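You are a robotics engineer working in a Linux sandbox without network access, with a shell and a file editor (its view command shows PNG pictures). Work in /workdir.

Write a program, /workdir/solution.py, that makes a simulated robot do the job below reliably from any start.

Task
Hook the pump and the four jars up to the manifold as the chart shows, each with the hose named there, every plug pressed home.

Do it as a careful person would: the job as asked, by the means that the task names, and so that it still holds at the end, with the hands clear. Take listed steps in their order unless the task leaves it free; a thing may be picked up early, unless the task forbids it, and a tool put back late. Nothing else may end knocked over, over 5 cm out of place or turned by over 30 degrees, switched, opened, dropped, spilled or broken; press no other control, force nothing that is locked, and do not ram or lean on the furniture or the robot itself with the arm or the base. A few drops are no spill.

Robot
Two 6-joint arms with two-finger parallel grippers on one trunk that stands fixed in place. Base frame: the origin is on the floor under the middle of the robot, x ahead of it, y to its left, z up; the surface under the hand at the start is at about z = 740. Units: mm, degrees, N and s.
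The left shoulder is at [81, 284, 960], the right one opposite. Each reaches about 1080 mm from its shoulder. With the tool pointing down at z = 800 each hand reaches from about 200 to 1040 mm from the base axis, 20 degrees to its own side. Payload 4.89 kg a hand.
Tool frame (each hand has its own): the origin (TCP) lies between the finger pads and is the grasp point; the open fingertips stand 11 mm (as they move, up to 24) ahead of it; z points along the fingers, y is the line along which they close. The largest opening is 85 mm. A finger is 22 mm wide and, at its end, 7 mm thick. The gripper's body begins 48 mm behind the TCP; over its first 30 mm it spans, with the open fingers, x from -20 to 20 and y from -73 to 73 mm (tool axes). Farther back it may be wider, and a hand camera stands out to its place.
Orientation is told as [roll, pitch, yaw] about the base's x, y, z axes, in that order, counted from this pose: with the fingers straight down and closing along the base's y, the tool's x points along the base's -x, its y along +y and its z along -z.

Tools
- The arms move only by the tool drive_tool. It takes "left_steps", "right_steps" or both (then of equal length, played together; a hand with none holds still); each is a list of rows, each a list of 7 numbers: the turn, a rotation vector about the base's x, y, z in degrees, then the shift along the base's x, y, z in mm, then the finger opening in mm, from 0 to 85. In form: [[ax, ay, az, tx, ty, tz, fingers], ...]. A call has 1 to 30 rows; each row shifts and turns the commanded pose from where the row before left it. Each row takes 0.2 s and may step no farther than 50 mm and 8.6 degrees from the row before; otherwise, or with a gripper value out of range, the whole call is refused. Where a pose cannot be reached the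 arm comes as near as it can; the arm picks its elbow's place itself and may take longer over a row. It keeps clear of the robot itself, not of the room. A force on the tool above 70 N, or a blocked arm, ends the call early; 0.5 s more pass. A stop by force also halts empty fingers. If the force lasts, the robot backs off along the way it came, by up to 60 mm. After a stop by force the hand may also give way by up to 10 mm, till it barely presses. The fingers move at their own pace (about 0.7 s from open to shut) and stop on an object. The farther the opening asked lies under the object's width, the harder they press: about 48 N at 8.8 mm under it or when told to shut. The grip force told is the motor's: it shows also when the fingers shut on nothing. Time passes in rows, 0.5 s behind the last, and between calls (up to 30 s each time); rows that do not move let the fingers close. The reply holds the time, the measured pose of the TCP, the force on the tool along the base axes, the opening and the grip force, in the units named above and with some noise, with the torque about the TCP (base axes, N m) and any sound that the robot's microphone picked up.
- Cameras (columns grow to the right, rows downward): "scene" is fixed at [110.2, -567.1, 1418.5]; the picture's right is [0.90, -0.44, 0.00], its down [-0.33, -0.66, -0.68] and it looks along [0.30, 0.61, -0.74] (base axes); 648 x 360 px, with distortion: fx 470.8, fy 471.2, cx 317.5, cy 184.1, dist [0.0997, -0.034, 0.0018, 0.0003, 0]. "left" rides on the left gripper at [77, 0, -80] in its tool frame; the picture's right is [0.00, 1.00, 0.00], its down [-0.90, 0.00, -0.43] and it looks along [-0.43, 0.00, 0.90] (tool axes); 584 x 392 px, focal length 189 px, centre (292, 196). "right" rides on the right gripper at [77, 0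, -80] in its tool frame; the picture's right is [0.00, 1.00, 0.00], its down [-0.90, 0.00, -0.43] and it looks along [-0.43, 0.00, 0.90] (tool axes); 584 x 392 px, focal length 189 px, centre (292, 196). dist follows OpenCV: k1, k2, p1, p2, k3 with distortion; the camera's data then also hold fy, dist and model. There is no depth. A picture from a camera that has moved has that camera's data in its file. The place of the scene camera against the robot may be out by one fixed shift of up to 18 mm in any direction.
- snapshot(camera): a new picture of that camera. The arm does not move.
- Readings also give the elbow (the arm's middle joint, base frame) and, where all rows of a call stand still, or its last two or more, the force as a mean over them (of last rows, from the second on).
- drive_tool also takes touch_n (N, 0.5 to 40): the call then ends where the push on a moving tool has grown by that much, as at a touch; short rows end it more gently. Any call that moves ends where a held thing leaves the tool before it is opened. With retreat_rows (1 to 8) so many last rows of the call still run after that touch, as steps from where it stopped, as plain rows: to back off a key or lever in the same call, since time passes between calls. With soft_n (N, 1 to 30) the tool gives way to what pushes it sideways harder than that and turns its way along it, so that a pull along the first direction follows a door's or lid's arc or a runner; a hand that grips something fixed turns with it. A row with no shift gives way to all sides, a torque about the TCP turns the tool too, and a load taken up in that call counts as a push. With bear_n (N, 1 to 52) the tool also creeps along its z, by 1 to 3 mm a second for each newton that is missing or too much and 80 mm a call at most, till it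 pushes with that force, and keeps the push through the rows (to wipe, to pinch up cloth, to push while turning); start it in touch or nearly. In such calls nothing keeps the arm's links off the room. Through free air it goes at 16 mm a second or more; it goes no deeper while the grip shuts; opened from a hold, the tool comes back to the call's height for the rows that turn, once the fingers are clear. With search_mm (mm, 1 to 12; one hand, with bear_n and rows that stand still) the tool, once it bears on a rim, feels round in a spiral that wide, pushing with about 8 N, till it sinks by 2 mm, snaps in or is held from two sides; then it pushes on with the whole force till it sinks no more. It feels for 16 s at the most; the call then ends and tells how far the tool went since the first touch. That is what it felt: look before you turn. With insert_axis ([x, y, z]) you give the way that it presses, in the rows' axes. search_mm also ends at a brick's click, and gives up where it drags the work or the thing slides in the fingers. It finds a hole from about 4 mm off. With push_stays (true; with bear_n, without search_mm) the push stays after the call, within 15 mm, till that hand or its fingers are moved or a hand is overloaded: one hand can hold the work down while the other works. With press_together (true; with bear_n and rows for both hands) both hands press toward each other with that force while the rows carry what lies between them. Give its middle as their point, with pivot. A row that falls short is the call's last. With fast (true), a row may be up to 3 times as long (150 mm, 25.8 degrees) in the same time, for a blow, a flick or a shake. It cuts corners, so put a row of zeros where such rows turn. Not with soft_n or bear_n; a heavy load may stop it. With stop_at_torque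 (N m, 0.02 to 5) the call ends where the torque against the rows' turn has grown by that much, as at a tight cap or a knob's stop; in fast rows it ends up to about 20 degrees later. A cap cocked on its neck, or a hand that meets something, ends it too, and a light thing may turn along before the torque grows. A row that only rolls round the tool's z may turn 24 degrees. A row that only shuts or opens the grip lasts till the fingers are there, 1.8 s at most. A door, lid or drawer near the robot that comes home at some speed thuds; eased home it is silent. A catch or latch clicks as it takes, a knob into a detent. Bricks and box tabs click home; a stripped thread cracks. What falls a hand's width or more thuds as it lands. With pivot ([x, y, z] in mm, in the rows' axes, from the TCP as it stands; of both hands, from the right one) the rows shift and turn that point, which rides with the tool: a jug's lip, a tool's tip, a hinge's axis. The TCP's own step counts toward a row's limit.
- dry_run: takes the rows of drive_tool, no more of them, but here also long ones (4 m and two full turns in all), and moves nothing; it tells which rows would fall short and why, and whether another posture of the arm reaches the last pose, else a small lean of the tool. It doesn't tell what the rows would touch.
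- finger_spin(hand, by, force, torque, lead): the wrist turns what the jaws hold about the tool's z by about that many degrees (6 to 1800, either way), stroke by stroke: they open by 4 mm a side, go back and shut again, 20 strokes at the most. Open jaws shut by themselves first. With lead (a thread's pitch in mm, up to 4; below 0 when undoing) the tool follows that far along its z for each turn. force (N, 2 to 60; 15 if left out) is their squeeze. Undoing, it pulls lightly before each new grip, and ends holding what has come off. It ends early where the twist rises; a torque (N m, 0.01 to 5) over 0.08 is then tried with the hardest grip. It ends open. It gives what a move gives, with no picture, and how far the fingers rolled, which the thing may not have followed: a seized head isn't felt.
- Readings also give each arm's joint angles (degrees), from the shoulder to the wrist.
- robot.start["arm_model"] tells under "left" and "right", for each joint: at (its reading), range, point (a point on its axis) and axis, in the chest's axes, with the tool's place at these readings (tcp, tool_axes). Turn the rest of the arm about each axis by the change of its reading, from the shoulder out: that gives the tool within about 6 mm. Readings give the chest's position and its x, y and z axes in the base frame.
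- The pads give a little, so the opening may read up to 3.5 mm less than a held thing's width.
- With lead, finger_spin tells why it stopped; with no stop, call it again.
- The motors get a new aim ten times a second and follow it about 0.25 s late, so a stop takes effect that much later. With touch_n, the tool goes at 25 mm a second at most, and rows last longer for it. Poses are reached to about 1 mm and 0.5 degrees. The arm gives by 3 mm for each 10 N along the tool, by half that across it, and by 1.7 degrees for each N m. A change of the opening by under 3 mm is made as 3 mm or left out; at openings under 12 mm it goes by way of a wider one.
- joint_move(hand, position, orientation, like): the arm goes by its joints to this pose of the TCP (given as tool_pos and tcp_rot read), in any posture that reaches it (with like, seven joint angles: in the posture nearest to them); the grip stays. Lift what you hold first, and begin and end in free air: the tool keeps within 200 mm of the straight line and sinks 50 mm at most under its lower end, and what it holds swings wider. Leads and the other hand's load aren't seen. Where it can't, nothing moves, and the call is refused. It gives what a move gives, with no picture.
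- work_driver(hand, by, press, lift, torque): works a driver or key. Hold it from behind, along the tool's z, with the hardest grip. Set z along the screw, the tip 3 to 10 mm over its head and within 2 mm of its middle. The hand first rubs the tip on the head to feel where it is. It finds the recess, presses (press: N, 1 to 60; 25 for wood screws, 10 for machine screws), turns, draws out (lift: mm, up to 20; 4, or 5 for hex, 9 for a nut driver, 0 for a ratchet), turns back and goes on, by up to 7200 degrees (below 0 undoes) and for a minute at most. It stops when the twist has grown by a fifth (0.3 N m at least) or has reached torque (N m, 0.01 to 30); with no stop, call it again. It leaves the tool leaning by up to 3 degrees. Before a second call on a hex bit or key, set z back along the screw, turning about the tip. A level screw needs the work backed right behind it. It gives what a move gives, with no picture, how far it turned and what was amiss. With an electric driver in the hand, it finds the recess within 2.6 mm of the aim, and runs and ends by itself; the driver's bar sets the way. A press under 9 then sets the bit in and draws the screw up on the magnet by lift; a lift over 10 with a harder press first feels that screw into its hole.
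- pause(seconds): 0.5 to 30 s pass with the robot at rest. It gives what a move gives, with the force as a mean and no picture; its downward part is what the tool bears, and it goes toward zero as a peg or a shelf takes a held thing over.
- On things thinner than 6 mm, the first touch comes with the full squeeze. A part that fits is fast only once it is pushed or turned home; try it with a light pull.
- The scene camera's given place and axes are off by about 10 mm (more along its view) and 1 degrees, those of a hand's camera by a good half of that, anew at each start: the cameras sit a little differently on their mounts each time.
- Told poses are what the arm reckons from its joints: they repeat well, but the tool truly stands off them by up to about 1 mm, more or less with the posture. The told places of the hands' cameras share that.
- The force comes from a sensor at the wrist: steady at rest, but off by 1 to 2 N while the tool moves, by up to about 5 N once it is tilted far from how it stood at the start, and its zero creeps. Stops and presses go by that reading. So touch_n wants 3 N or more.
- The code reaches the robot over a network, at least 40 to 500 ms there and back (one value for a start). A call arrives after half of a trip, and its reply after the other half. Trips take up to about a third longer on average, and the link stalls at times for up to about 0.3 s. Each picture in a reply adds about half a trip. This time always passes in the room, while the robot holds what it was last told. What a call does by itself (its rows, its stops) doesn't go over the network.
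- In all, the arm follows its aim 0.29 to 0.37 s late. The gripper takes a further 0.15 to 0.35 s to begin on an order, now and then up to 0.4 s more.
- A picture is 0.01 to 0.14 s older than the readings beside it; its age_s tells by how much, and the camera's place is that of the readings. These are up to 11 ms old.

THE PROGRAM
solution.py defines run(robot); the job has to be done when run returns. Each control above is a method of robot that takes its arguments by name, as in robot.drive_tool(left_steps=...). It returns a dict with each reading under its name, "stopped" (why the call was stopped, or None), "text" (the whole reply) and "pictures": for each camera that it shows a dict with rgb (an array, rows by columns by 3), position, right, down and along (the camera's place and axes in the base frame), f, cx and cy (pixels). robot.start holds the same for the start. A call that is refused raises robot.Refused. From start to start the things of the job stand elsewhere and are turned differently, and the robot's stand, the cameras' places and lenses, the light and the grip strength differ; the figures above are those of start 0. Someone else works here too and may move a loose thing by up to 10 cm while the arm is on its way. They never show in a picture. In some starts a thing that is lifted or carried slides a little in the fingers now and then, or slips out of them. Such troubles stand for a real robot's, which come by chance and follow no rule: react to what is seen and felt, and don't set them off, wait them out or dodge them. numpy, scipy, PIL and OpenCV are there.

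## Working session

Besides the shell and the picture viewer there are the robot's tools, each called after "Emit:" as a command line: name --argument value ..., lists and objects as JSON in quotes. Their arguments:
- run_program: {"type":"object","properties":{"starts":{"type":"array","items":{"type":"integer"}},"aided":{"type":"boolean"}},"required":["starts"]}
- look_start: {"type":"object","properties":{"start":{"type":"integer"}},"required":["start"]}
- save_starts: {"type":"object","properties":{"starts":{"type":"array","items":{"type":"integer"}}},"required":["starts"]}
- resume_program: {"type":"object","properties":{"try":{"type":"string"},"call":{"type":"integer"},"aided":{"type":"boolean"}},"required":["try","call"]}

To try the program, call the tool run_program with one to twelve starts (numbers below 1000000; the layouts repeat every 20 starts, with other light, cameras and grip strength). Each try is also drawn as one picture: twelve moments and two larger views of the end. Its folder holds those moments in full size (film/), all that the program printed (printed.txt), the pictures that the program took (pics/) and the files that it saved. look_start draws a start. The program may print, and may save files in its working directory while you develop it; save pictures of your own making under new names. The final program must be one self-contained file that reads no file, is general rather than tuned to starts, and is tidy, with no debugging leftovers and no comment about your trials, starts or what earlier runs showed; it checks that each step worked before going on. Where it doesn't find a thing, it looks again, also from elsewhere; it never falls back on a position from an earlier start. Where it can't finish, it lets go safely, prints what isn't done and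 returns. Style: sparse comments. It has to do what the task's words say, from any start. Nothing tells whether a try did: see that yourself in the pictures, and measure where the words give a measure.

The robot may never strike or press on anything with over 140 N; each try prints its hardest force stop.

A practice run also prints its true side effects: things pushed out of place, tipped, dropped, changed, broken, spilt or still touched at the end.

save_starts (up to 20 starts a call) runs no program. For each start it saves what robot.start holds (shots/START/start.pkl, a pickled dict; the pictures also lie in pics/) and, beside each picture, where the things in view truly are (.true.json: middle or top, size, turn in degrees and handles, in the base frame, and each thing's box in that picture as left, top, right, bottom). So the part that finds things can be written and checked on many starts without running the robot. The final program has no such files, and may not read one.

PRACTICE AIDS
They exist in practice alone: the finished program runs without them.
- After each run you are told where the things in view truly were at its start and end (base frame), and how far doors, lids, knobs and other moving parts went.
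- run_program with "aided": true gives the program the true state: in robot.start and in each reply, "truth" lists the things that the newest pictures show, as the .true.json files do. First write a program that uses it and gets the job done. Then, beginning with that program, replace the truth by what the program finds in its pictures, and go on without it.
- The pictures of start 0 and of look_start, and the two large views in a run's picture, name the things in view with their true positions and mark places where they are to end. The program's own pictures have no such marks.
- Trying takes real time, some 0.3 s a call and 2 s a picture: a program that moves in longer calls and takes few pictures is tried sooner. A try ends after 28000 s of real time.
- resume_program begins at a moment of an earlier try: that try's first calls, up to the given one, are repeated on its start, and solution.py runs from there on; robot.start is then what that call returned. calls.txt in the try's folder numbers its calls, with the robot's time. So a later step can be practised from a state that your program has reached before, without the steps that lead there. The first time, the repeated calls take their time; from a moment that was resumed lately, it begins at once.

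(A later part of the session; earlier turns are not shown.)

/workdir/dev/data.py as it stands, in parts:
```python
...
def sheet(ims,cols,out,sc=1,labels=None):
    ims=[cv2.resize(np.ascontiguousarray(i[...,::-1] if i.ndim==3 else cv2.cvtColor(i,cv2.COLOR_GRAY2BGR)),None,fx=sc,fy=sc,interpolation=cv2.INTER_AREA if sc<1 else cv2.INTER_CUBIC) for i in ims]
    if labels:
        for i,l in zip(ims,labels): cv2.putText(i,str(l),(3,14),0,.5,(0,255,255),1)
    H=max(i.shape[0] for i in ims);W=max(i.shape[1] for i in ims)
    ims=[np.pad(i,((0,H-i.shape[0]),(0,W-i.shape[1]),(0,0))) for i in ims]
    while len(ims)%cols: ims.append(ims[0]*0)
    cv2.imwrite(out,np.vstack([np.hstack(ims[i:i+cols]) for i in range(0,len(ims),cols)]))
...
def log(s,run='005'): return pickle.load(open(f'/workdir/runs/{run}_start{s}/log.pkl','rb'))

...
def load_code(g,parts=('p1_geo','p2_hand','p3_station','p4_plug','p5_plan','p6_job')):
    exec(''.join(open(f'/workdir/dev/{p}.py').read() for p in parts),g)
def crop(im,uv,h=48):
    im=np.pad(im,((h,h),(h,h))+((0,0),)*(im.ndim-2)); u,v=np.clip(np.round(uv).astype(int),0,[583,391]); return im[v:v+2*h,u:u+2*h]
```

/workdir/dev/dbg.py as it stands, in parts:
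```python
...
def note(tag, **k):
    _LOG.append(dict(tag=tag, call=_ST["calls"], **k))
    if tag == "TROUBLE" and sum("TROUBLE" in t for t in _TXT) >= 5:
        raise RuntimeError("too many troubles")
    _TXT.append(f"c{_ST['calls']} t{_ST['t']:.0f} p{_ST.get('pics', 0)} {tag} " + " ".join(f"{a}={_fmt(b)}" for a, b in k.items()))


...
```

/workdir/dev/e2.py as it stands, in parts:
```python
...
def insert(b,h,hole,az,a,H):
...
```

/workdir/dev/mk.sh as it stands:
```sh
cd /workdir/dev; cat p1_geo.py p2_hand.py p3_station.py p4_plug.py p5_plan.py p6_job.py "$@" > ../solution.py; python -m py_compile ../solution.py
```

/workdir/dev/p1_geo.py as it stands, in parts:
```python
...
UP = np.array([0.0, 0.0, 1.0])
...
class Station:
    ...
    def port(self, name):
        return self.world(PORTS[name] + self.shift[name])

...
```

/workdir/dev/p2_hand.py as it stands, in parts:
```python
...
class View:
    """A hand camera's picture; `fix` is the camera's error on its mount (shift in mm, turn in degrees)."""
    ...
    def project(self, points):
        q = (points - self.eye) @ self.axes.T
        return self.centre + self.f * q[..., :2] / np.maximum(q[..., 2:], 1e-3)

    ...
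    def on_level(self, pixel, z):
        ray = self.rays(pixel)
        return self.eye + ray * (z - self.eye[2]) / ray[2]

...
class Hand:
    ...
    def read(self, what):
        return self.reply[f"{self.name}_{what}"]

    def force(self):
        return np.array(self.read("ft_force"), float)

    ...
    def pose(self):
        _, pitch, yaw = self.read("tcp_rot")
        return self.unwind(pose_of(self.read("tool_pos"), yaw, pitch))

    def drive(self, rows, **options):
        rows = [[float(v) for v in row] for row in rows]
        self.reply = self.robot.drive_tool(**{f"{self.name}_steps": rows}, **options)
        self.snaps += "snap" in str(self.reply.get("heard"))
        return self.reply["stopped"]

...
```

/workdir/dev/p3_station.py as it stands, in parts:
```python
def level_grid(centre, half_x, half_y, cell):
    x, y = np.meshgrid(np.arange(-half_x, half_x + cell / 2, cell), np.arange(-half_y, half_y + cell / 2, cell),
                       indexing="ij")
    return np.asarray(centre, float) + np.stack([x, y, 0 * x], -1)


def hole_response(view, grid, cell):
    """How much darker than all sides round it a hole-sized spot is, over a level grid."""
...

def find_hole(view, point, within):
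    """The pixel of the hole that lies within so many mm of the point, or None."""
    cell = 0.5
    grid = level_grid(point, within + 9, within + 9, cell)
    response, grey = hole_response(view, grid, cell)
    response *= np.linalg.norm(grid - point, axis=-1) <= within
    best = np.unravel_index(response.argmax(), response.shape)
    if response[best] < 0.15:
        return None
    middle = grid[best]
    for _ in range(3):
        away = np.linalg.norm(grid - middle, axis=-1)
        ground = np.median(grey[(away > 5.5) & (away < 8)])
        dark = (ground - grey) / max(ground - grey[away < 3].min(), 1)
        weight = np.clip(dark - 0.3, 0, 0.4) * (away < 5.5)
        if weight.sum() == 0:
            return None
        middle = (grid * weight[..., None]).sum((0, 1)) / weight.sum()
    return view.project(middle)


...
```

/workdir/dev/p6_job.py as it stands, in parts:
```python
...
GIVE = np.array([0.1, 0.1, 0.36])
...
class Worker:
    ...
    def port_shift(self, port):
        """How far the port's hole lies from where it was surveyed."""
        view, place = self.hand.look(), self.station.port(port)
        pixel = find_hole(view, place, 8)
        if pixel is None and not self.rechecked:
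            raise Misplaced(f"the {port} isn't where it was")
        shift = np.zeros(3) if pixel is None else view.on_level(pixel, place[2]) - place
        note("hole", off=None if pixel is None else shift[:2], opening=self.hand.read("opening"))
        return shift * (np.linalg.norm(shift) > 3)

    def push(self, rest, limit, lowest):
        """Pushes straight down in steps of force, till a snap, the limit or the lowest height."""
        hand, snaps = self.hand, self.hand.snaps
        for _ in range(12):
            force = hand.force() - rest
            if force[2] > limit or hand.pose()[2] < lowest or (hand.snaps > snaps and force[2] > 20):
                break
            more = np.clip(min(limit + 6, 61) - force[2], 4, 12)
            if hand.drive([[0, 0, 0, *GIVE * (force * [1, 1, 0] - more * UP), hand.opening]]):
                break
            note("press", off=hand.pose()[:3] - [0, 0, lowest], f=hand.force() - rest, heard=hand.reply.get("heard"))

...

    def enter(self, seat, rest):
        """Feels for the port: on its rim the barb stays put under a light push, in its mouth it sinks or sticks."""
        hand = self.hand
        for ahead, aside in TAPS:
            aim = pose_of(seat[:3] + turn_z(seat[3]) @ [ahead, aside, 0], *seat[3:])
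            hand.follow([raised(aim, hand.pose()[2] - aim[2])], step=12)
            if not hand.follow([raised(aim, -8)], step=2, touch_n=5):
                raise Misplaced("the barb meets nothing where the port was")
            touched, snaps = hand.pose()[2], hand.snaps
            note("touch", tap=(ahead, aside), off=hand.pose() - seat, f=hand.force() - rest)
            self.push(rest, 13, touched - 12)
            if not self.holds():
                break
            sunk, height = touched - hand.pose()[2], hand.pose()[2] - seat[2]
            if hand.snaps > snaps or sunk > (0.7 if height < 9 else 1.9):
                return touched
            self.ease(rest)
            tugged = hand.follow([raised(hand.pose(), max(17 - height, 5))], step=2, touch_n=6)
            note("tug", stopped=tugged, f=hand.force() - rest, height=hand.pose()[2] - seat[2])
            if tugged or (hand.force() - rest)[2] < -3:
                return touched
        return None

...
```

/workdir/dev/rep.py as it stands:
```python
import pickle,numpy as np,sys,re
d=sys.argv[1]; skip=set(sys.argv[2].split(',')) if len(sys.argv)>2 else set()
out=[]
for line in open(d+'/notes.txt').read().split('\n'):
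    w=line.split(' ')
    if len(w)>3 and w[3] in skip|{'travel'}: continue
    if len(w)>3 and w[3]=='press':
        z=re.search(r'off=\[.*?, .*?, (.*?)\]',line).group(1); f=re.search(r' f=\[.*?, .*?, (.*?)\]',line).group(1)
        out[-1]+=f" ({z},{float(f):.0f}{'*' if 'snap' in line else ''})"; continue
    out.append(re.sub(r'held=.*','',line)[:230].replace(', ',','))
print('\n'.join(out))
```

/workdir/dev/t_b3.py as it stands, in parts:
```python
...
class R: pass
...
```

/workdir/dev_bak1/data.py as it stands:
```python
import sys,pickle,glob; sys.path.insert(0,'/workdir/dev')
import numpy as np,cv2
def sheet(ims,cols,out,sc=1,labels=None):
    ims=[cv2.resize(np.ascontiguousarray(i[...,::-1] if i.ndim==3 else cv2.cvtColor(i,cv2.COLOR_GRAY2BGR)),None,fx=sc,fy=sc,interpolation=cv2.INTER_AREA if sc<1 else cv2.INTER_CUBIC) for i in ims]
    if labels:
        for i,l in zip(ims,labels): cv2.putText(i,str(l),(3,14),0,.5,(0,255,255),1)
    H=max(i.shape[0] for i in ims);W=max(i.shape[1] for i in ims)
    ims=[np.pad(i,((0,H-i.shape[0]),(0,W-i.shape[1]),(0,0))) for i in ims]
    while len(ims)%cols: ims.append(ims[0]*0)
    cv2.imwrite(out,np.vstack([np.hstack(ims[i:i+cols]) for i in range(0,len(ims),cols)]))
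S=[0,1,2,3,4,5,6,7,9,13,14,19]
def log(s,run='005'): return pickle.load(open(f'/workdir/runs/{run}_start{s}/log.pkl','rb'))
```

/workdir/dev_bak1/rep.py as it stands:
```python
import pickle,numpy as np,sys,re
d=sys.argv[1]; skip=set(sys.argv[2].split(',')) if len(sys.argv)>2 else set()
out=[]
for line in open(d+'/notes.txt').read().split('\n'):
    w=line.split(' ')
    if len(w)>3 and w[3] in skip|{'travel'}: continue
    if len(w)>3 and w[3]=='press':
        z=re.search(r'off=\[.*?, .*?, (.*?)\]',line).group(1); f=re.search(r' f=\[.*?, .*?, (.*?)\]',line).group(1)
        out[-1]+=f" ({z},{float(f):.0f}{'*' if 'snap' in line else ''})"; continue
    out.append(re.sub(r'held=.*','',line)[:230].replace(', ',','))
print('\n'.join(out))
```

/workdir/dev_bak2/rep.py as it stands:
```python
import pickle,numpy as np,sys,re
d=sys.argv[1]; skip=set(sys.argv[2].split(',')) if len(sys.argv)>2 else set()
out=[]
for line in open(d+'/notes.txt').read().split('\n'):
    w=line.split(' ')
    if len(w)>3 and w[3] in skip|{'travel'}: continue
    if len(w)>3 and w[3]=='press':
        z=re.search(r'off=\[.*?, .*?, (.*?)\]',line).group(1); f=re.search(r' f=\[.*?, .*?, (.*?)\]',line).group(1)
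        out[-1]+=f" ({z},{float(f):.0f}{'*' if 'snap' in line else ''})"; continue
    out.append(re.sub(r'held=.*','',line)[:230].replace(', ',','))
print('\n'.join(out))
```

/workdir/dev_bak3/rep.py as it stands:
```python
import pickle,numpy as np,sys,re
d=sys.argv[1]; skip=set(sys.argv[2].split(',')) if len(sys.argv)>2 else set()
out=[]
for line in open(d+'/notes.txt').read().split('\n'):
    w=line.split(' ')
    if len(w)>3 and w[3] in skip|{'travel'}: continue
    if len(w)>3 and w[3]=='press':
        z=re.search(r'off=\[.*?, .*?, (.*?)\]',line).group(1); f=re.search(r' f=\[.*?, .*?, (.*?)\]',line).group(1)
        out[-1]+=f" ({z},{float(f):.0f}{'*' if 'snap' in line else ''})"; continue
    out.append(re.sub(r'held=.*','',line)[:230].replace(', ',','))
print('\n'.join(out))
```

```bash
cd /workdir; show(){ echo "== $1 $2"; python dev/rep.py runs/018_start$1 dry,found | sed -n "/seat port=$2/,/seated port=$2/p" | cut -c1-200; }; show 308 pump; show 301 "APPLE port"; show 233 "corn jar"; show 302 "beans jar"; show 303 "beans jar"; show 233 pump; for d in runs/018_start*; do echo -n "${d#runs/} "; grep -h "found colour=black" $d/notes.txt | sed -n 3,4p | sed -E 's/.*near=([0-9]+) plugs=\(\((\[[^]]*\]), [-0-9.]+, ([-0-9.]+), ([0-9.]+)\).*/\1 \2 dip \3 q \4 |/' | tr '\n' ' '; echo; done
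```

```text
== 308 pump
c105 t158 p26 seat port=pump turn=-90.0 pitch=-40.0 cost=2.0
c106 t158 p27 hole off=[0.38,0.82] opening=16.0
c109 t164 p27 touch tap=(0,0) off=[0.3,0.6,8.4,-0.3,-0.5] f=[0.4,0.1,-0.7] (11.3,10) (9.3,13) (8.2,23) (6.4,31)
c118 t176 p27 shoulder off=[-0.8,-0.1,5.4,0.0,0.0] stands=True (7.4,13) (7.1,25) (3.7,29*)
c126 t186 p28 seated port=pump stands=True snapped=True pic=False
== 301 APPLE port
c295 t433 p57 seat port=APPLE port turn=0.0 pitch=-45.0 cost=7.9
c296 t433 p58 hole off=[0.43,0.09] opening=18.5
c299 t439 p58 touch tap=(0,0) off=[0.3,0.3,8.9,-0.1,-0.5] f=[0.0,0.6,-1.0] (12.0,8) (9.6,11) (8.6,16) (7.2,22) (6.8,32)
c309 t451 p58 shoulder off=[0.0,-0.1,6.4,0.5,0.3] stands=True (8.4,10) (8.1,18) (7.8,27) (7.4,36) (4.0,38*)
c319 t463 p59 seated port=APPLE port stands=True snapped=True pic=False
== 233 corn jar
c201 t368 p45 seat port=corn jar turn=70.0 pitch=-40.0 cost=14.3
c202 t368 p46 hole off=[-0.35,0.14] opening=18.3
c205 t376 p46 touch tap=(0,0) off=[-0.1,-0.7,9.7,-0.1,-0.2] f=[-0.8,-0.4,-0.4] (11.9,9) (9.4,9) (8.6,16) (7.3,23) (6.9,31)
c215 t391 p46 shoulder off=[-0.2,-0.0,6.7,0.1,0.3] stands=True (8.8,9) (8.4,17) (8.1,26) (7.7,33) (7.4,42) (3.6,45*)
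c226 t408 p47 seated port=corn jar stands=True snapped=True pic=False
== 302 beans jar
c258 t367 p49 seat port=beans jar turn=110.0 pitch=-40.0 cost=2.0
c259 t367 p50 hole off=[-1.2,-0.3] opening=18.4
c262 t372 p50 touch tap=(0,0) off=[-0.3,-0.2,10.0,-0.1,0.1] f=[0.2,0.0,-0.1] (11.9,7) (10.6,11) (10.6,15) (8.2,20) (7.0,25) (6.7,31)
c273 t384 p50 shoulder off=[0.1,-0.7,6.8,-0.4,0.2] stands=True (9.0,7) (8.7,14) (8.5,23) (8.3,29) (8.2,36) (7.9,42) (4.1,42*)
c285 t398 p51 seated port=beans jar stands=True snapped=True pic=False
== 303 beans jar
c263 t462 p51 seat port=beans jar turn=110.0 pitch=-40.0 cost=2.0
c264 t462 p52 hole off=[-0.11,0.29] opening=18.5
c267 t468 p52 touch tap=(0,0) off=[0.0,-0.4,8.9,0.0,0.0] f=[0.5,-0.1,-0.8] (11.9,5) (10.6,13) (9.1,13) (9.0,22) (8.8,28) (8.7,32)
c278 t483 p52 shoulder off=[-0.4,-0.5,8.3,-0.1,0.2] stands=True (10.5,5) (10.1,13) (9.0,20) (7.8,26) (7.6,34) (4.4,35*)
c289 t499 p53 seated port=beans jar stands=True snapped=True pic=False
== 233 pump
c105 t192 p26 seat port=pump turn=-90.0 pitch=-40.0 cost=2.0
c106 t192 p27 TROUBLE text=the pump isn't where it was
c128 t230 p32 calibrated n=39 views=5 origin=[593.6,276.4,740.5] yaw=-0.04 fix=[5.6,2.5,7.5,-0.4,-0.5,-0.1]
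c149 t272 p38 grasp cost=9.3 tilt=45 yaw=-61.4
c150 t272 p39 pregrasp d=[2.0,-2.2,-5.8] turn=-0.95 dip=33.5 q=0.77
c151 t276 p39 down miss=[-0.42,0.22,-0.5,0.11,-0.02] plug=([487.1,521.7,759.4],30.4)
c155 t284 p39 seat port=pump turn=-90.0 pitch=-45.0 cost=2.0
c156 t284 p40 hole off=None opening=16.0
c159 t292 p40 touch tap=(0,0) off=[0.2,0.5,11.7,0.0,-0.4] f=[0.4,-0.9,1.1] (12.0,14)
c162 t296 p40 tug stopped=None f=[0.6,0.1,-0.2] height=16.8
c164 t300 p40 touch tap=(3,0) off=[-0.7,-3.9,9.0,-0.1,-0.3] f=[0.4,-0.5,1.2] (11.0,10) (9.2,14) (8.0,24) (6.8,31)
c173 t314 p40 shoulder off=[-0.5,0.3,6.2,-0.2,0.3] stands=True (8.0,12) (7.3,24) (3.1,22*)
c181 t327 p41 seated port=pump stands=True snapped=True pic=False
018_start200 190 [-98.1, 239.9, 21.5] dip 32.0 q 0.71 | 125 [-99.1, 240.5, 20.2] dip 30.4 q 0.59 | 
018_start213 190 [-99.1, 237.5, 20.7] dip 30.4 q 0.72 | 125 [-101.1, 241.1, 21.8] dip 36.8 q 0.66 | 
018_start219 190 [-92.3, 238.8, 22.0] dip 32.0 q 0.75 | 125 [-93.1, 239.2, 23.1] dip 30.2 q 0.65 | 
018_start233 190 [-104.5, 241.4, 23.0] dip 32.1 q 0.68 | 125 [-106.0, 243.0, 21.9] dip 35.4 q 0.68 | 
018_start301 190 [-89.4, 244.7, 23.0] dip 32.6 q 0.73 | 125 [-90.5, 247.3, 21.8] dip 36.4 q 0.73 | 
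018_start302 190 [-127.1, 252.3, 22.0] dip 34.3 q 0.79 | 125 [-127.2, 252.2, 23.3] dip 32.1 q 0.78 | 
018_start303 190 [-121.7, 237.0, 22.3] dip 32.4 q 0.81 | 125 [-123.4, 239.3, 21.1] dip 35.2 q 0.71 | 
018_start305 190 [-113.1, 241.9, 22.9] dip 31.9 q 0.84 | 125 [-113.0, 242.3, 23.2] dip 30.1 q 0.79 | 
018_start308 190 [-114.9, 239.3, 22.3] dip 32.4 q 0.85 | 125 [-115.0, 239.5, 21.5] dip 30.0 q 0.78 | 
018_start311 190 [-114.6, 234.7, 20.3] dip 25.3 q 0.75 | 125 [-114.9, 235.1, 18.9] dip 25.5 q 0.73 | 
```

View /workdir/runs/018_start233/film.png

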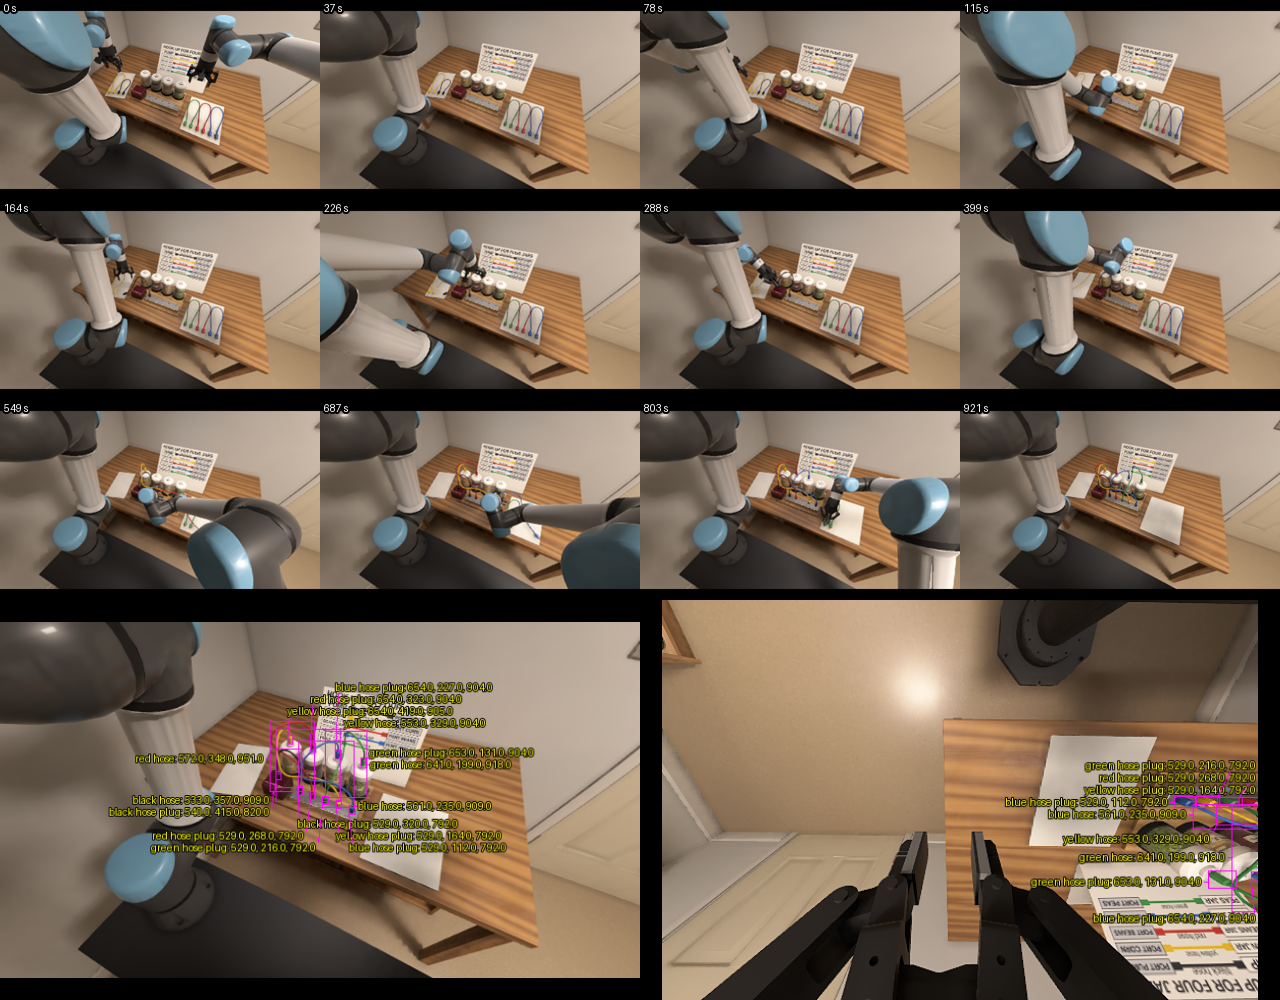

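```bash
cd /workdir/dev; cat > t_h.py <<'E'
from data import *
load_code(globals())
ims=[];lab=[];R=[]
for d in sorted(glob.glob('/workdir/runs/01[3478]_*')):
    L=pickle.load(open(d+'/log.pkl','rb')); cal=[]; port=None
    for i,l in enumerate(L):
        if l['tag']=='calibrated': cal.append(l)
        if l['tag']=='seat': port=l['port']
        elif l['tag']=='pic' and port:
            c=cal[0] if l['hand']=='right' else cal[1]; st=Station(c['origin'],c['yaw'])
            v=View(dict(l['pic'],rgb=cv2.imdecode(l['pic']['png'],1)),l['pose'],l['op'],l['fix'])
            g=level_grid(st.port(port),17,17,.5); r,grey=hole_response(v,g,.5); r*=np.linalg.norm(g-st.port(port),axis=-1)<=8
            R.append((r.max(),port,d[-12:],l['n'],crop(v.rgb,v.project(st.port(port)),36))); port=None
R.sort(key=lambda r:r[0])
for p in ('pump','jar','port'): print(p,np.percentile([r[0] for r in R if r[1].endswith(p)],[0,2,5,10,50]).round(2))
sheet([np.clip(255*(r[4]/255.)**.7,0,255).astype(np.uint8) for r in R[:12]],6,'/workdir/v.png',3,[f'{r[2][-4:]} {r[1]} {r[0]:.2f}' for r in R[:12]])
E
python t_h.py
```

```text
pump [0.11 0.12 0.17 0.2  0.28]
jar [0.   0.55 0.59 0.61 0.69]
port [0.24 0.37 0.39 0.42 0.49]
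```

View /workdir/v.png

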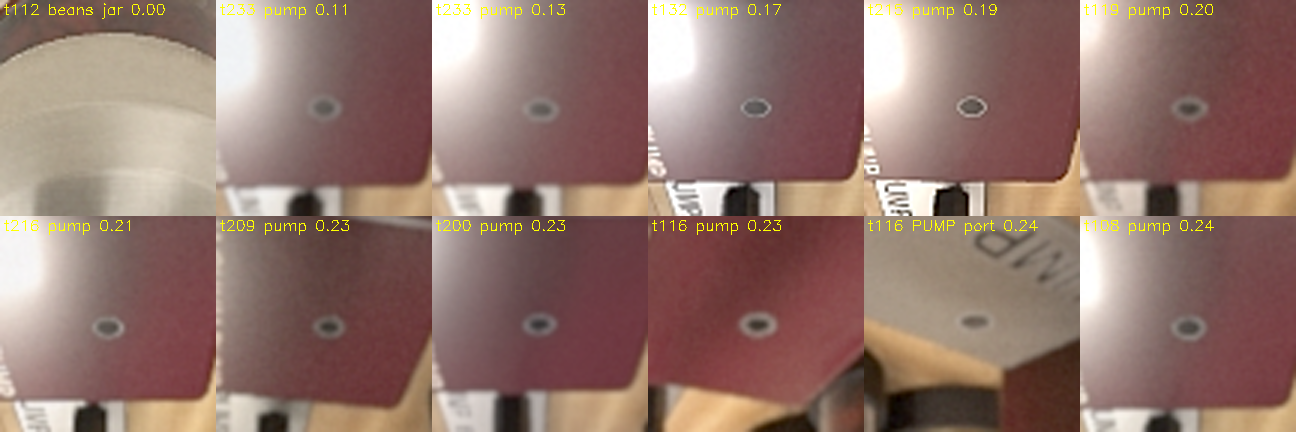

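```bash
cd /workdir/dev; python - <<'E'
def edit(f,pairs):
    s=open(f).read()
    for a,b in pairs:
        assert s.count(a)==1,(a,s.count(a))
        s=s.replace(a,b)
    open(f,'w').write(s)
edit('p3_station.py',[("def find_hole(view, point, within):","def find_hole(view, point, within, faintest=0.15):"),("response[best] < 0.15","response[best] < faintest")])
s=open('p6_job.py').read()
a=s.index('    def push(self'); b=s.index('    def enter(self')
s=s[:a]+'''    def load(self, rest):
        return (self.hand.force() - rest)[2]

    def nudge(self, rest, more):
        """Bears down by about so many newtons more, and gives way to the side."""
        shift = GIVE * ((self.hand.force() - rest) * [1, 1, 0] - more * UP)
        return self.hand.drive([[0, 0, 0, *shift, self.hand.opening]])

    def ease(self, rest):
        self.nudge(rest, 2 - self.load(rest))

    def push(self, rest, limit, lowest):
        """Pushes straight down in steps of force, to a little beyond a snap, the limit or the lowest height."""
        hand, snaps = self.hand, self.hand.snaps
        for _ in range(12):
            load = self.load(rest)
            if load > limit or hand.pose()[2] < lowest or (hand.snaps > snaps and load > 15):
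                break
            if self.nudge(rest, np.clip(min(limit + 6, 61) - load, 4, 12)):
                return
            note("press", off=hand.pose()[:3] - [0, 0, lowest], f=hand.force() - rest, heard=hand.reply.get("heard"))
        if hand.snaps > snaps:
            self.nudge(rest, np.clip(60 - self.load(rest), 0, 8))
            note("press", off=hand.pose()[:3] - [0, 0, lowest], f=hand.force() - rest, heard=hand.reply.get("heard"))

'''+s[b:]
open('p6_job.py','w').write(s)
edit('p6_job.py',[("find_hole(view, place, 8)","find_hole(view, place, 8, 0.07)"),("if tugged or (hand.force() - rest)[2] < -3:","if tugged or self.load(rest) < -3:")])
E
python - <<'E'
import sys; sys.path.insert(0,'/workdir/dev')
from data import *
load_code(globals())
for d,ns in (('018_start233',(27,40)),):
    L=pickle.load(open('/workdir/runs/'+d+'/log.pkl','rb')); c=[l for l in L if l['tag']=='calibrated'][1]; st=Station(c['origin'],c['yaw'])
    for l in L:
        if l['tag']=='pic' and l['n'] in ns:
            v=View(dict(l['pic'],rgb=cv2.imdecode(l['pic']['png'],1)),l['pose'],l['op'],l['fix']); p=st.port('pump')
            print(v.on_level(find_hole(v,p,8,.07),p[2])-p, [find_hole(v,p+o,8,.07) for o in ([20,0,0],[0,20,0],[0,-20,0],[15,-15,0])])
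E
sh mk.sh dbg.py && echo built
```

```text
[ 0.07268887 -0.10276279  0.        ] [None, None, None, None]
[-0.04847898  0.30774484  0.        ] [None, None, None, None]
built
```

Emit:
run_program --starts '[324,326,327,329,330,332,334,335,336,337]'

```text
start 324: the program ran to its end; ended at 671 s after 448 calls; force stops 0; side effects: none; picture: runs/019_start324/film.png
truly, at the start (base frame, mm): black hose middle [399.0, 452.0, 753.0]; black hose plug middle [294.0, 460.0, 756.0], turned 43.0 degrees; black hose plug middle [298.0, 422.0, 756.0], turned -31.0 degrees; yellow hose middle [424.0, 531.0, 752.0]; yellow hose plug middle [285.0, 535.0, 756.0], turned 20.0 degrees; yellow hose plug middle [289.0, 497.0, 756.0], turned -7.0 degrees; red hose middle [416.0, -176.0, 752.0]; red hose plug middle [278.0, -156.0, 756.0], turned 9.0 degrees; red hose plug middle [278.0, -194.0, 756.0], turned -10.0 degrees; blue hose middle [415.0, -255.0, 752.0]; blue hose plug middle [277.0, -234.0, 756.0], turned 10.0 degrees; blue hose plug middle [277.0, -272.0, 756.0], turned -14.0 degrees; green hose middle [417.0, -97.0, 752.0]; green hose plug middle [279.0, -78.0, 756.0], turned 13.0 degrees; green hose plug middle [279.0, -116.0, 756.0], turned -11.0 degrees; corn jar with adapter middle [504.0, 319.0, 825.0], turned -90.0 degrees
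truly, at the end (base frame, mm): black hose middle [402.0, 255.0, 907.0]; black hose plug middle [390.0, 315.0, 821.0], turned 123.0 degrees; black hose plug middle [379.0, 220.0, 792.0], turned -151.0 degrees; yellow hose middle [411.0, 217.0, 911.0]; yellow hose plug middle [379.0, 64.0, 792.0], turned 120.0 degrees; yellow hose plug middle [504.0, 319.0, 904.0], turned -108.0 degrees; red hose middle [479.0, 227.0, 907.0]; red hose plug middle [379.0, 168.0, 792.0], turned 171.0 degrees; red hose plug middle [504.0, 223.0, 904.0], turned -10.0 degrees; blue hose middle [413.0, 137.0, 904.0]; blue hose plug middle [379.0, 12.0, 792.0], turned -180.0 degrees; green hose middle [495.0, 101.0, 918.0]; green hose plug middle [379.0, 116.0, 793.0], turned -179.0 degrees; green hose plug middle [503.0, 31.0, 904.0], turned -20.0 degrees; long hose board middle [392.0, -176.0, 744.0], turned -91.0 degrees
All ten plugs have snapped home.
troubles []

start 326: the program ran to its end; ended at 683 s after 423 calls; force stops 0; side effects: none; picture: runs/019_start326/film.png
truly, at the start (base frame, mm): black hose middle [414.0, 550.0, 753.0]; black hose plug middle [309.0, 560.0, 756.0], turned 42.0 degrees; black hose plug middle [312.0, 522.0, 756.0], turned -32.0 degrees; yellow hose middle [441.0, 629.0, 752.0]; yellow hose plug middle [302.0, 636.0, 756.0], turned 19.0 degrees; yellow hose plug middle [305.0, 598.0, 756.0], turned -8.0 degrees; red hose middle [453.0, -94.0, 752.0]; red hose plug middle [314.0, -75.0, 756.0], turned 9.0 degrees; red hose plug middle [314.0, -113.0, 756.0], turned -10.0 degrees; blue hose middle [452.0, -173.0, 752.0]; blue hose plug middle [314.0, -153.0, 756.0], turned 10.0 degrees; blue hose plug middle [314.0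, -191.0, 756.0], turned -13.0 degrees; green hose middle [453.0, -15.0, 752.0]; green hose plug middle [315.0, 3.0, 756.0], turned 13.0 degrees; green hose plug middle [315.0, -35.0, 756.0], turned -11.0 degrees; peas jar with adapter middle [504.0, 131.0, 825.0], turned -90.0 degrees
truly, at the end (base frame, mm): black hose middle [396.0, 359.0, 908.0]; black hose plug middle [390.0, 415.0, 820.0], turned 128.0 degrees; black hose plug middle [379.0, 320.0, 792.0], turned -122.0 degrees; yellow hose middle [408.0, 330.0, 906.0]; yellow hose plug middle [379.0, 164.0, 792.0], turned 141.0 degrees; yellow hose plug middle [504.0, 419.0, 904.0], turned -108.0 degrees; red hose middle [439.0, 356.0, 933.0]; red hose plug middle [379.0, 268.0, 792.0], turned -170.0 degrees; red hose plug middle [504.0, 323.0, 904.0], turned -70.0 degrees; blue hose middle [412.0, 236.0, 908.0]; blue hose plug middle [379.0, 112.0, 792.0], turned 180.0 degrees; blue hose plug middle [504.0, 227.0, 904.0], turned 0.0 degrees; green hose middle [458.0, 200.0, 920.0]; green hose plug middle [379.0, 216.0, 792.0], turned -180.0 degrees; green hose plug middle [504.0, 131.0, 904.0], turned -20.0 degrees
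All ten plugs have snapped home.
troubles []

start 327: the program ran to its end; ended at 757 s after 546 calls; force stops 0; side effects: none; picture: runs/019_start327/film.png
truly, at the start (base frame, mm): black hose middle [445.0, 387.0, 753.0]; black hose plug middle [340.0, 403.0, 756.0], turned 39.0 degrees; yellow hose middle [476.0, 464.0, 752.0]; yellow hose plug middle [338.0, 479.0, 756.0], turned 15.0 degrees; yellow hose plug middle [339.0, 441.0, 756.0], turned -12.0 degrees; red hose middle [475.0, -232.0, 752.0]; red hose plug middle [337.0, -207.0, 756.0], turned 7.0 degrees; red hose plug middle [336.0, -245.0, 756.0], turned -13.0 degrees; blue hose middle [471.0, -312.0, 752.0]; blue hose plug middle [334.0, -285.0, 756.0], turned 8.0 degrees; blue hose plug middle [332.0, -323.0, 756.0], turned -16.0 degrees; green hose middle [478.0, -153.0, 752.0]; green hose plug middle [341.0, -129.0, 756.0], turned 11.0 degrees; green hose plug middle [339.0, -167.0, 756.0], turned -13.0 degrees; corn jar with adapter middle [554.0, 269.0, 825.0], turned -90.0 degrees; peas jar with adapter middle [554.0, -19.0, 825.0], turned -90.0 degrees
truly, at the end (base frame, mm): black hose middle [444.0, 207.0, 908.0]; black hose plug middle [440.0, 265.0, 821.0], turned 119.0 degrees; black hose plug middle [429.0, 170.0, 792.0], turned -171.0 degrees; yellow hose middle [456.0, 179.0, 908.0]; yellow hose plug middle [429.0, 14.0, 792.0], turned 122.0 degrees; yellow hose plug middle [554.0, 269.0, 904.0], turned -106.0 degrees; red hose middle [484.0, 203.0, 937.0]; red hose plug middle [429.0, 118.0, 792.0], turned -179.0 degrees; red hose plug middle [554.0, 173.0, 904.0], turned -12.0 degrees; blue hose middle [461.0, 85.0, 910.0]; blue hose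 plug middle [429.0, -38.0, 792.0], turned -179.0 degrees; blue hose plug middle [554.0, 77.0, 905.0], turned 0.0 degrees; green hose middle [541.0, 49.0, 919.0]; green hose plug middle [429.0, 66.0, 792.0], turned -180.0 degrees; green hose plug middle [554.0, -18.0, 904.0], turned -20.0 degrees; long hose board middle [450.0, -231.0, 744.0], turned -93.0 degrees
All ten plugs have snapped home.
troubles []

start 329: the program ran to its end; ended at 665 s after 455 calls; force stops 0; side effects: none; picture: runs/019_start329/film.png
truly, at the start (base frame, mm): black hose middle [402.0, 595.0, 753.0]; black hose plug middle [297.0, 609.0, 756.0], turned 40.0 degrees; black hose plug middle [299.0, 571.0, 756.0], turned -35.0 degrees; yellow hose middle [432.0, 673.0, 752.0]; yellow hose plug middle [293.0, 685.0, 756.0], turned 16.0 degrees; yellow hose plug middle [295.0, 647.0, 756.0], turned -11.0 degrees; red hose middle [436.0, -34.0, 752.0]; red hose plug middle [298.0, -11.0, 756.0], turned 8.0 degrees; red hose plug middle [297.0, -49.0, 756.0], turned -11.0 degrees; blue hose middle [434.0, -113.0, 752.0]; blue hose plug middle [296.0, -89.0, 756.0], turned 9.0 degrees; blue hose plug middle [295.0, -127.0, 756.0], turned -15.0 degrees; green hose middle [438.0, 45.0, 752.0]; green hose plug middle [300.0, 67.0, 756.0], turned 12.0 degrees; green hose plug middle [299.0, 29.0, 756.0], turned -12.0 degrees; peas jar with adapter middle [493.0, 179.0, 825.0], turned -90.0 degrees
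truly, at the end (base frame, mm): black hose middle [384.0, 408.0, 908.0]; black hose plug middle [377.0, 462.0, 820.0], turned 149.0 degrees; black hose plug middle [367.0, 367.0, 792.0], turned -113.0 degrees; yellow hose middle [393.0, 381.0, 900.0]; yellow hose plug middle [368.0, 212.0, 792.0], turned 151.0 degrees; yellow hose plug middle [490.0, 467.0, 904.0], turned -108.0 degrees; red hose middle [429.0, 398.0, 944.0]; red hose plug middle [367.0, 315.0, 792.0], turned -162.0 degrees; red hose plug middle [491.0, 371.0, 905.0], turned -74.0 degrees; blue hose middle [399.0, 284.0, 908.0]; blue hose plug middle [368.0, 160.0, 792.0], turned 180.0 degrees; blue hose plug middle [492.0, 275.0, 904.0], turned 1.0 degrees; green hose middle [482.0, 236.0, 903.0]; green hose plug middle [367.0, 263.0, 792.0], turned -179.0 degrees; green hose plug middle [494.0, 180.0, 904.0], turned -20.0 degrees
All ten plugs have snapped home.
troubles []

start 330: the program ran to its end; ended at 613 s after 426 calls; force stops 0; side effects: none; picture: runs/019_start330/film.png
truly, at the start (base frame, mm): black hose middle [437.0, 511.0, 753.0]; black hose plug middle [332.0, 520.0, 756.0], turned 42.0 degrees; black hose plug middle [336.0, 482.0, 756.0], turned -32.0 degrees; yellow hose middle [464.0, 589.0, 752.0]; yellow hose plug middle [325.0, 596.0, 756.0], turned 19.0 degrees; yellow hose plug middle [329.0, 558.0, 756.0], turned -8.0 degrees; red hose middle [475.0, -124.0, 752.0]; red hose plug middle [336.0, -111.0, 756.0], turned 12.0 degrees; red hose plug middle [337.0, -149.0, 756.0], turned -8.0 degrees; blue hose middle [478.0, -203.0, 752.0]; blue hose plug middle [339.0, -189.0, 756.0], turned 13.0 degrees; blue hose plug middle [340.0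, -227.0, 756.0], turned -11.0 degrees; green hose middle [471.0, -45.0, 752.0]; green hose plug middle [333.0, -33.0, 756.0], turned 16.0 degrees; green hose plug middle [334.0, -71.0, 756.0], turned -8.0 degrees; peas jar with adapter middle [554.0, 81.0, 825.0], turned -90.0 degrees
truly, at the end (base frame, mm): black hose middle [450.0, 307.0, 907.0]; black hose plug middle [440.0, 365.0, 820.0], turned 120.0 degrees; black hose plug middle [429.0, 270.0, 792.0], turned -141.0 degrees; yellow hose middle [456.0, 282.0, 902.0]; yellow hose plug middle [429.0, 114.0, 792.0], turned 120.0 degrees; yellow hose plug middle [554.0, 369.0, 905.0], turned -108.0 degrees; red hose middle [488.0, 299.0, 945.0]; red hose plug middle [429.0, 218.0, 792.0], turned -180.0 degrees; red hose plug middle [554.0, 273.0, 904.0], turned -71.0 degrees; blue hose middle [462.0, 186.0, 908.0]; blue hose plug middle [429.0, 62.0, 792.0], turned -180.0 degrees; blue hose plug middle [554.0, 177.0, 904.0], turned -1.0 degrees; green hose middle [541.0, 148.0, 918.0]; green hose plug middle [429.0, 166.0, 792.0], turned 180.0 degrees; green hose plug middle [553.0, 81.0, 904.0], turned -20.0 degrees
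All ten plugs have snapped home.
troubles []

start 332: the program ran to its end; ended at 733 s after 438 calls; force stops 0; side effects: none; picture: runs/019_start332/film.png
truly, at the start (base frame, mm): black hose middle [498.0, 561.0, 753.0]; black hose plug middle [393.0, 574.0, 756.0], turned 40.0 degrees; black hose plug middle [396.0, 536.0, 756.0], turned -34.0 degrees; yellow hose middle [527.0, 639.0, 752.0]; yellow hose plug middle [389.0, 650.0, 756.0], turned 17.0 degrees; yellow hose plug middle [391.0, 612.0, 756.0], turned -10.0 degrees; red hose middle [536.0, -80.0, 752.0]; red hose plug middle [398.0, -61.0, 756.0], turned 10.0 degrees; red hose plug middle [398.0, -99.0, 756.0], turned -10.0 degrees; blue hose middle [536.0, -159.0, 752.0]; blue hose plug middle [398.0, -139.0, 756.0], turned 10.0 degrees; blue hose plug middle [398.0, -177.0, 756.0], turned -13.0 degrees; green hose middle [536.0, -1.0, 752.0]; green hose plug middle [398.0, 17.0, 756.0], turned 13.0 degrees; green hose plug middle [398.0, -21.0, 756.0], turned -11.0 degrees; corn jar with adapter middle [604.0, 419.0, 825.0], turned -90.0 degrees
truly, at the end (base frame, mm): black hose middle [500.0, 356.0, 907.0]; black hose plug middle [490.0, 415.0, 820.0], turned 119.0 degrees; black hose plug middle [479.0, 320.0, 792.0], turned -143.0 degrees; yellow hose middle [507.0, 331.0, 904.0]; yellow hose plug middle [479.0, 165.0, 792.0], turned 122.0 degrees; yellow hose plug middle [604.0, 419.0, 904.0], turned -104.0 degrees; red hose middle [541.0, 348.0, 945.0]; red hose plug middle [479.0, 268.0, 792.0], turned -170.0 degrees; red hose plug middle [604.0, 323.0, 904.0], turned -70.0 degrees; blue hose middle [511.0, 236.0, 909.0]; blue hose plug middle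 [479.0, 112.0, 792.0], turned -179.0 degrees; blue hose plug middle [604.0, 228.0, 904.0], turned -1.0 degrees; green hose middle [593.0, 188.0, 903.0]; green hose plug middle [479.0, 216.0, 792.0], turned 178.0 degrees; green hose plug middle [604.0, 131.0, 904.0], turned -23.0 degrees
All ten plugs have snapped home.
troubles []

start 334: the program ran to its end; ended at 742 s after 442 calls; force stops 0; side effects: none; picture: runs/019_start334/film.png
truly, at the start (base frame, mm): black hose middle [390.0, 500.0, 753.0]; black hose plug middle [285.0, 514.0, 756.0], turned 40.0 degrees; black hose plug middle [287.0, 476.0, 756.0], turned -34.0 degrees; yellow hose middle [419.0, 578.0, 752.0]; yellow hose plug middle [281.0, 590.0, 756.0], turned 17.0 degrees; yellow hose plug middle [283.0, 552.0, 756.0], turned -11.0 degrees; red hose middle [420.0, -142.0, 752.0]; red hose plug middle [281.0, -126.0, 756.0], turned 11.0 degrees; red hose plug middle [282.0, -164.0, 756.0], turned -8.0 degrees; blue hose middle [421.0, -221.0, 752.0]; blue hose plug middle [283.0, -204.0, 756.0], turned 12.0 degrees; blue hose plug middle [284.0, -242.0, 756.0], turned -12.0 degrees; green hose middle [417.0, -63.0, 752.0]; green hose plug middle [279.0, -48.0, 756.0], turned 15.0 degrees; green hose plug middle [280.0, -86.0, 756.0], turned -9.0 degrees; peas jar with adapter middle [504.0, 81.0, 825.0], turned -90.0 degrees
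truly, at the end (base frame, mm): black hose middle [383.0, 306.0, 908.0]; black hose plug middle [390.0, 365.0, 820.0], turned 120.0 degrees; black hose plug middle [379.0, 270.0, 792.0], turned -142.0 degrees; yellow hose middle [403.0, 276.0, 905.0]; yellow hose plug middle [379.0, 114.0, 792.0], turned 121.0 degrees; yellow hose plug middle [504.0, 369.0, 904.0], turned -107.0 degrees; red hose middle [421.0, 287.0, 959.0]; red hose plug middle [379.0, 218.0, 792.0], turned 179.0 degrees; red hose plug middle [504.0, 273.0, 904.0], turned -70.0 degrees; blue hose middle [411.0, 185.0, 910.0]; blue hose plug middle [379.0, 62.0, 792.0], turned -180.0 degrees; blue hose plug middle [504.0, 177.0, 904.0], turned 0.0 degrees; green hose middle [492.0, 149.0, 919.0]; green hose plug middle [379.0, 166.0, 793.0], turned 179.0 degrees; green hose plug middle [504.0, 81.0, 904.0], turned -20.0 degrees
All ten plugs have snapped home.
troubles []

start 335: the program ran to its end; ended at 720 s after 450 calls; force stops 0; side effects: none; picture: runs/019_start335/film.png
truly, at the start (base frame, mm): black hose middle [473.0, 574.0, 753.0]; black hose plug middle [368.0, 566.0, 756.0], turned 52.0 degrees; black hose plug middle [378.0, 529.0, 756.0], turned -22.0 degrees; yellow hose middle [486.0, 656.0, 752.0]; yellow hose plug middle [348.0, 639.0, 756.0], turned 28.0 degrees; yellow hose plug middle [358.0, 602.0, 756.0], turned 1.0 degrees; red hose middle [508.0, -87.0, 752.0]; red hose plug middle [369.0, -71.0, 756.0], turned 11.0 degrees; red hose plug middle [370.0, -108.0, 756.0], turned -9.0 degrees; blue hose middle [509.0, -166.0, 752.0]; blue hose plug middle [371.0, -148.0, 756.0], turned 12.0 degrees; blue hose plug middle [371.0, -186.0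, 756.0], turned -12.0 degrees; green hose middle [506.0, -7.0, 752.0]; green hose plug middle [367.0, 7.0, 756.0], turned 14.0 degrees; green hose plug middle [368.0, -31.0, 756.0], turned -10.0 degrees; short hose board middle [473.0, 613.0, 744.0], turned -75.0 degrees
truly, at the end (base frame, mm): black hose middle [432.0, 354.0, 907.0]; black hose plug middle [421.0, 413.0, 820.0], turned 121.0 degrees; black hose plug middle [410.0, 318.0, 792.0], turned -127.0 degrees; yellow hose middle [438.0, 321.0, 908.0]; yellow hose plug middle [411.0, 162.0, 793.0], turned 138.0 degrees; yellow hose plug middle [535.0, 418.0, 904.0], turned -108.0 degrees; red hose middle [428.0, 342.0, 949.0]; red hose plug middle [411.0, 266.0, 792.0], turned -169.0 degrees; red hose plug middle [535.0, 322.0, 904.0], turned -10.0 degrees; blue hose middle [517.0, 208.0, 881.0]; blue hose plug middle [412.0, 110.0, 792.0], turned -180.0 degrees; blue hose plug middle [535.0, 226.0, 904.0], turned 0.0 degrees; green hose middle [514.0, 199.0, 947.0]; green hose plug middle [411.0, 214.0, 792.0], turned -179.0 degrees; green hose plug middle [536.0, 130.0, 904.0], turned -80.0 degrees
All ten plugs have snapped home.
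troubles []

start 336: the program ran to its end; ended at 666 s after 468 calls; force stops 0; side effects: none; picture: runs/019_start336/film.png
truly, at the start (base frame, mm): black hose middle [457.0, 548.0, 753.0]; black hose plug middle [352.0, 559.0, 756.0], turned 41.0 degrees; black hose plug middle [355.0, 521.0, 756.0], turned -33.0 degrees; yellow hose middle [486.0, 626.0, 752.0]; yellow hose plug middle [347.0, 635.0, 756.0], turned 17.0 degrees; yellow hose plug middle [349.0, 597.0, 756.0], turned -10.0 degrees; red hose middle [488.0, -101.0, 752.0]; red hose plug middle [354.0, -63.0, 756.0], turned 2.0 degrees; red hose plug middle [348.0, -101.0, 756.0], turned -18.0 degrees; blue hose middle [477.0, -179.0, 752.0]; blue hose plug middle [343.0, -140.0, 756.0], turned 2.0 degrees; blue hose plug middle [338.0, -178.0, 756.0], turned -21.0 degrees; green hose middle [499.0, -23.0, 752.0]; green hose plug middle [365.0, 14.0, 756.0], turned 5.0 degrees; green hose plug middle [359.0, -23.0, 756.0], turned -19.0 degrees; corn jar with adapter middle [554.0, 419.0, 825.0], turned -90.0 degrees
truly, at the end (base frame, mm): black hose middle [437.0, 356.0, 908.0]; black hose plug middle [440.0, 415.0, 820.0], turned 122.0 degrees; black hose plug middle [429.0, 320.0, 792.0], turned -132.0 degrees; yellow hose middle [456.0, 322.0, 913.0]; yellow hose plug middle [429.0, 164.0, 792.0], turned 131.0 degrees; yellow hose plug middle [554.0, 419.0, 904.0], turned -108.0 degrees; red hose middle [473.0, 330.0, 963.0]; red hose plug middle [429.0, 268.0, 792.0], turned -171.0 degrees; red hose plug middle [554.0, 323.0, 904.0], turned -69.0 degrees; blue hose middle [515.0, 210.0, 905.0]; blue hose plug middle [429.0, 112.0, 792.0], turned -178.0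 degrees; blue hose plug middle [554.0, 227.0, 904.0], turned -4.0 degrees; green hose middle [543.0, 204.0, 924.0]; green hose plug middle [429.0, 216.0, 792.0], turned 179.0 degrees; green hose plug middle [553.0, 132.0, 904.0], turned -20.0 degrees
All ten plugs have snapped home.
troubles []

start 337: the program ran to its end; ended at 662 s after 447 calls; force stops 0; side effects: none; picture: runs/019_start337/film.png
truly, at the start (base frame, mm): black hose middle [463.0, 505.0, 753.0]; black hose plug middle [357.0, 511.0, 756.0], turned 44.0 degrees; black hose plug middle [362.0, 473.0, 756.0], turned -31.0 degrees; yellow hose middle [487.0, 584.0, 752.0]; yellow hose plug middle [349.0, 587.0, 756.0], turned 20.0 degrees; yellow hose plug middle [353.0, 549.0, 756.0], turned -7.0 degrees; red hose middle [491.0, -161.0, 752.0]; red hose plug middle [357.0, -122.0, 756.0], turned 1.0 degrees; red hose plug middle [352.0, -159.0, 756.0], turned -18.0 degrees; blue hose middle [480.0, -239.0, 752.0]; blue hose plug middle [346.0, -199.0, 756.0], turned 2.0 degrees; blue hose plug middle [340.0, -236.0, 756.0], turned -22.0 degrees; green hose middle [503.0, -82.0, 752.0]; green hose plug middle [369.0, -44.0, 756.0], turned 5.0 degrees; green hose plug middle [363.0, -82.0, 756.0], turned -19.0 degrees; peas jar with adapter middle [554.0, 81.0, 825.0], turned -90.0 degrees
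truly, at the end (base frame, mm): black hose middle [438.0, 306.0, 909.0]; black hose plug middle [440.0, 365.0, 820.0], turned 121.0 degrees; black hose plug middle [429.0, 270.0, 792.0], turned -140.0 degrees; yellow hose middle [455.0, 272.0, 909.0]; yellow hose plug middle [429.0, 114.0, 792.0], turned 122.0 degrees; yellow hose plug middle [554.0, 369.0, 904.0], turned -107.0 degrees; red hose middle [476.0, 291.0, 958.0]; red hose plug middle [429.0, 218.0, 792.0], turned 180.0 degrees; red hose plug middle [554.0, 273.0, 904.0], turned -71.0 degrees; blue hose middle [461.0, 186.0, 907.0]; blue hose plug middle [429.0, 62.0, 792.0], turned -180.0 degrees; blue hose plug middle [554.0, 177.0, 904.0], turned -1.0 degrees; green hose middle [510.0, 150.0, 921.0]; green hose plug middle [429.0, 166.0, 792.0], turned -180.0 degrees; green hose plug middle [555.0, 81.0, 904.0], turned -19.0 degrees
All ten plugs have snapped home.
troubles []
```

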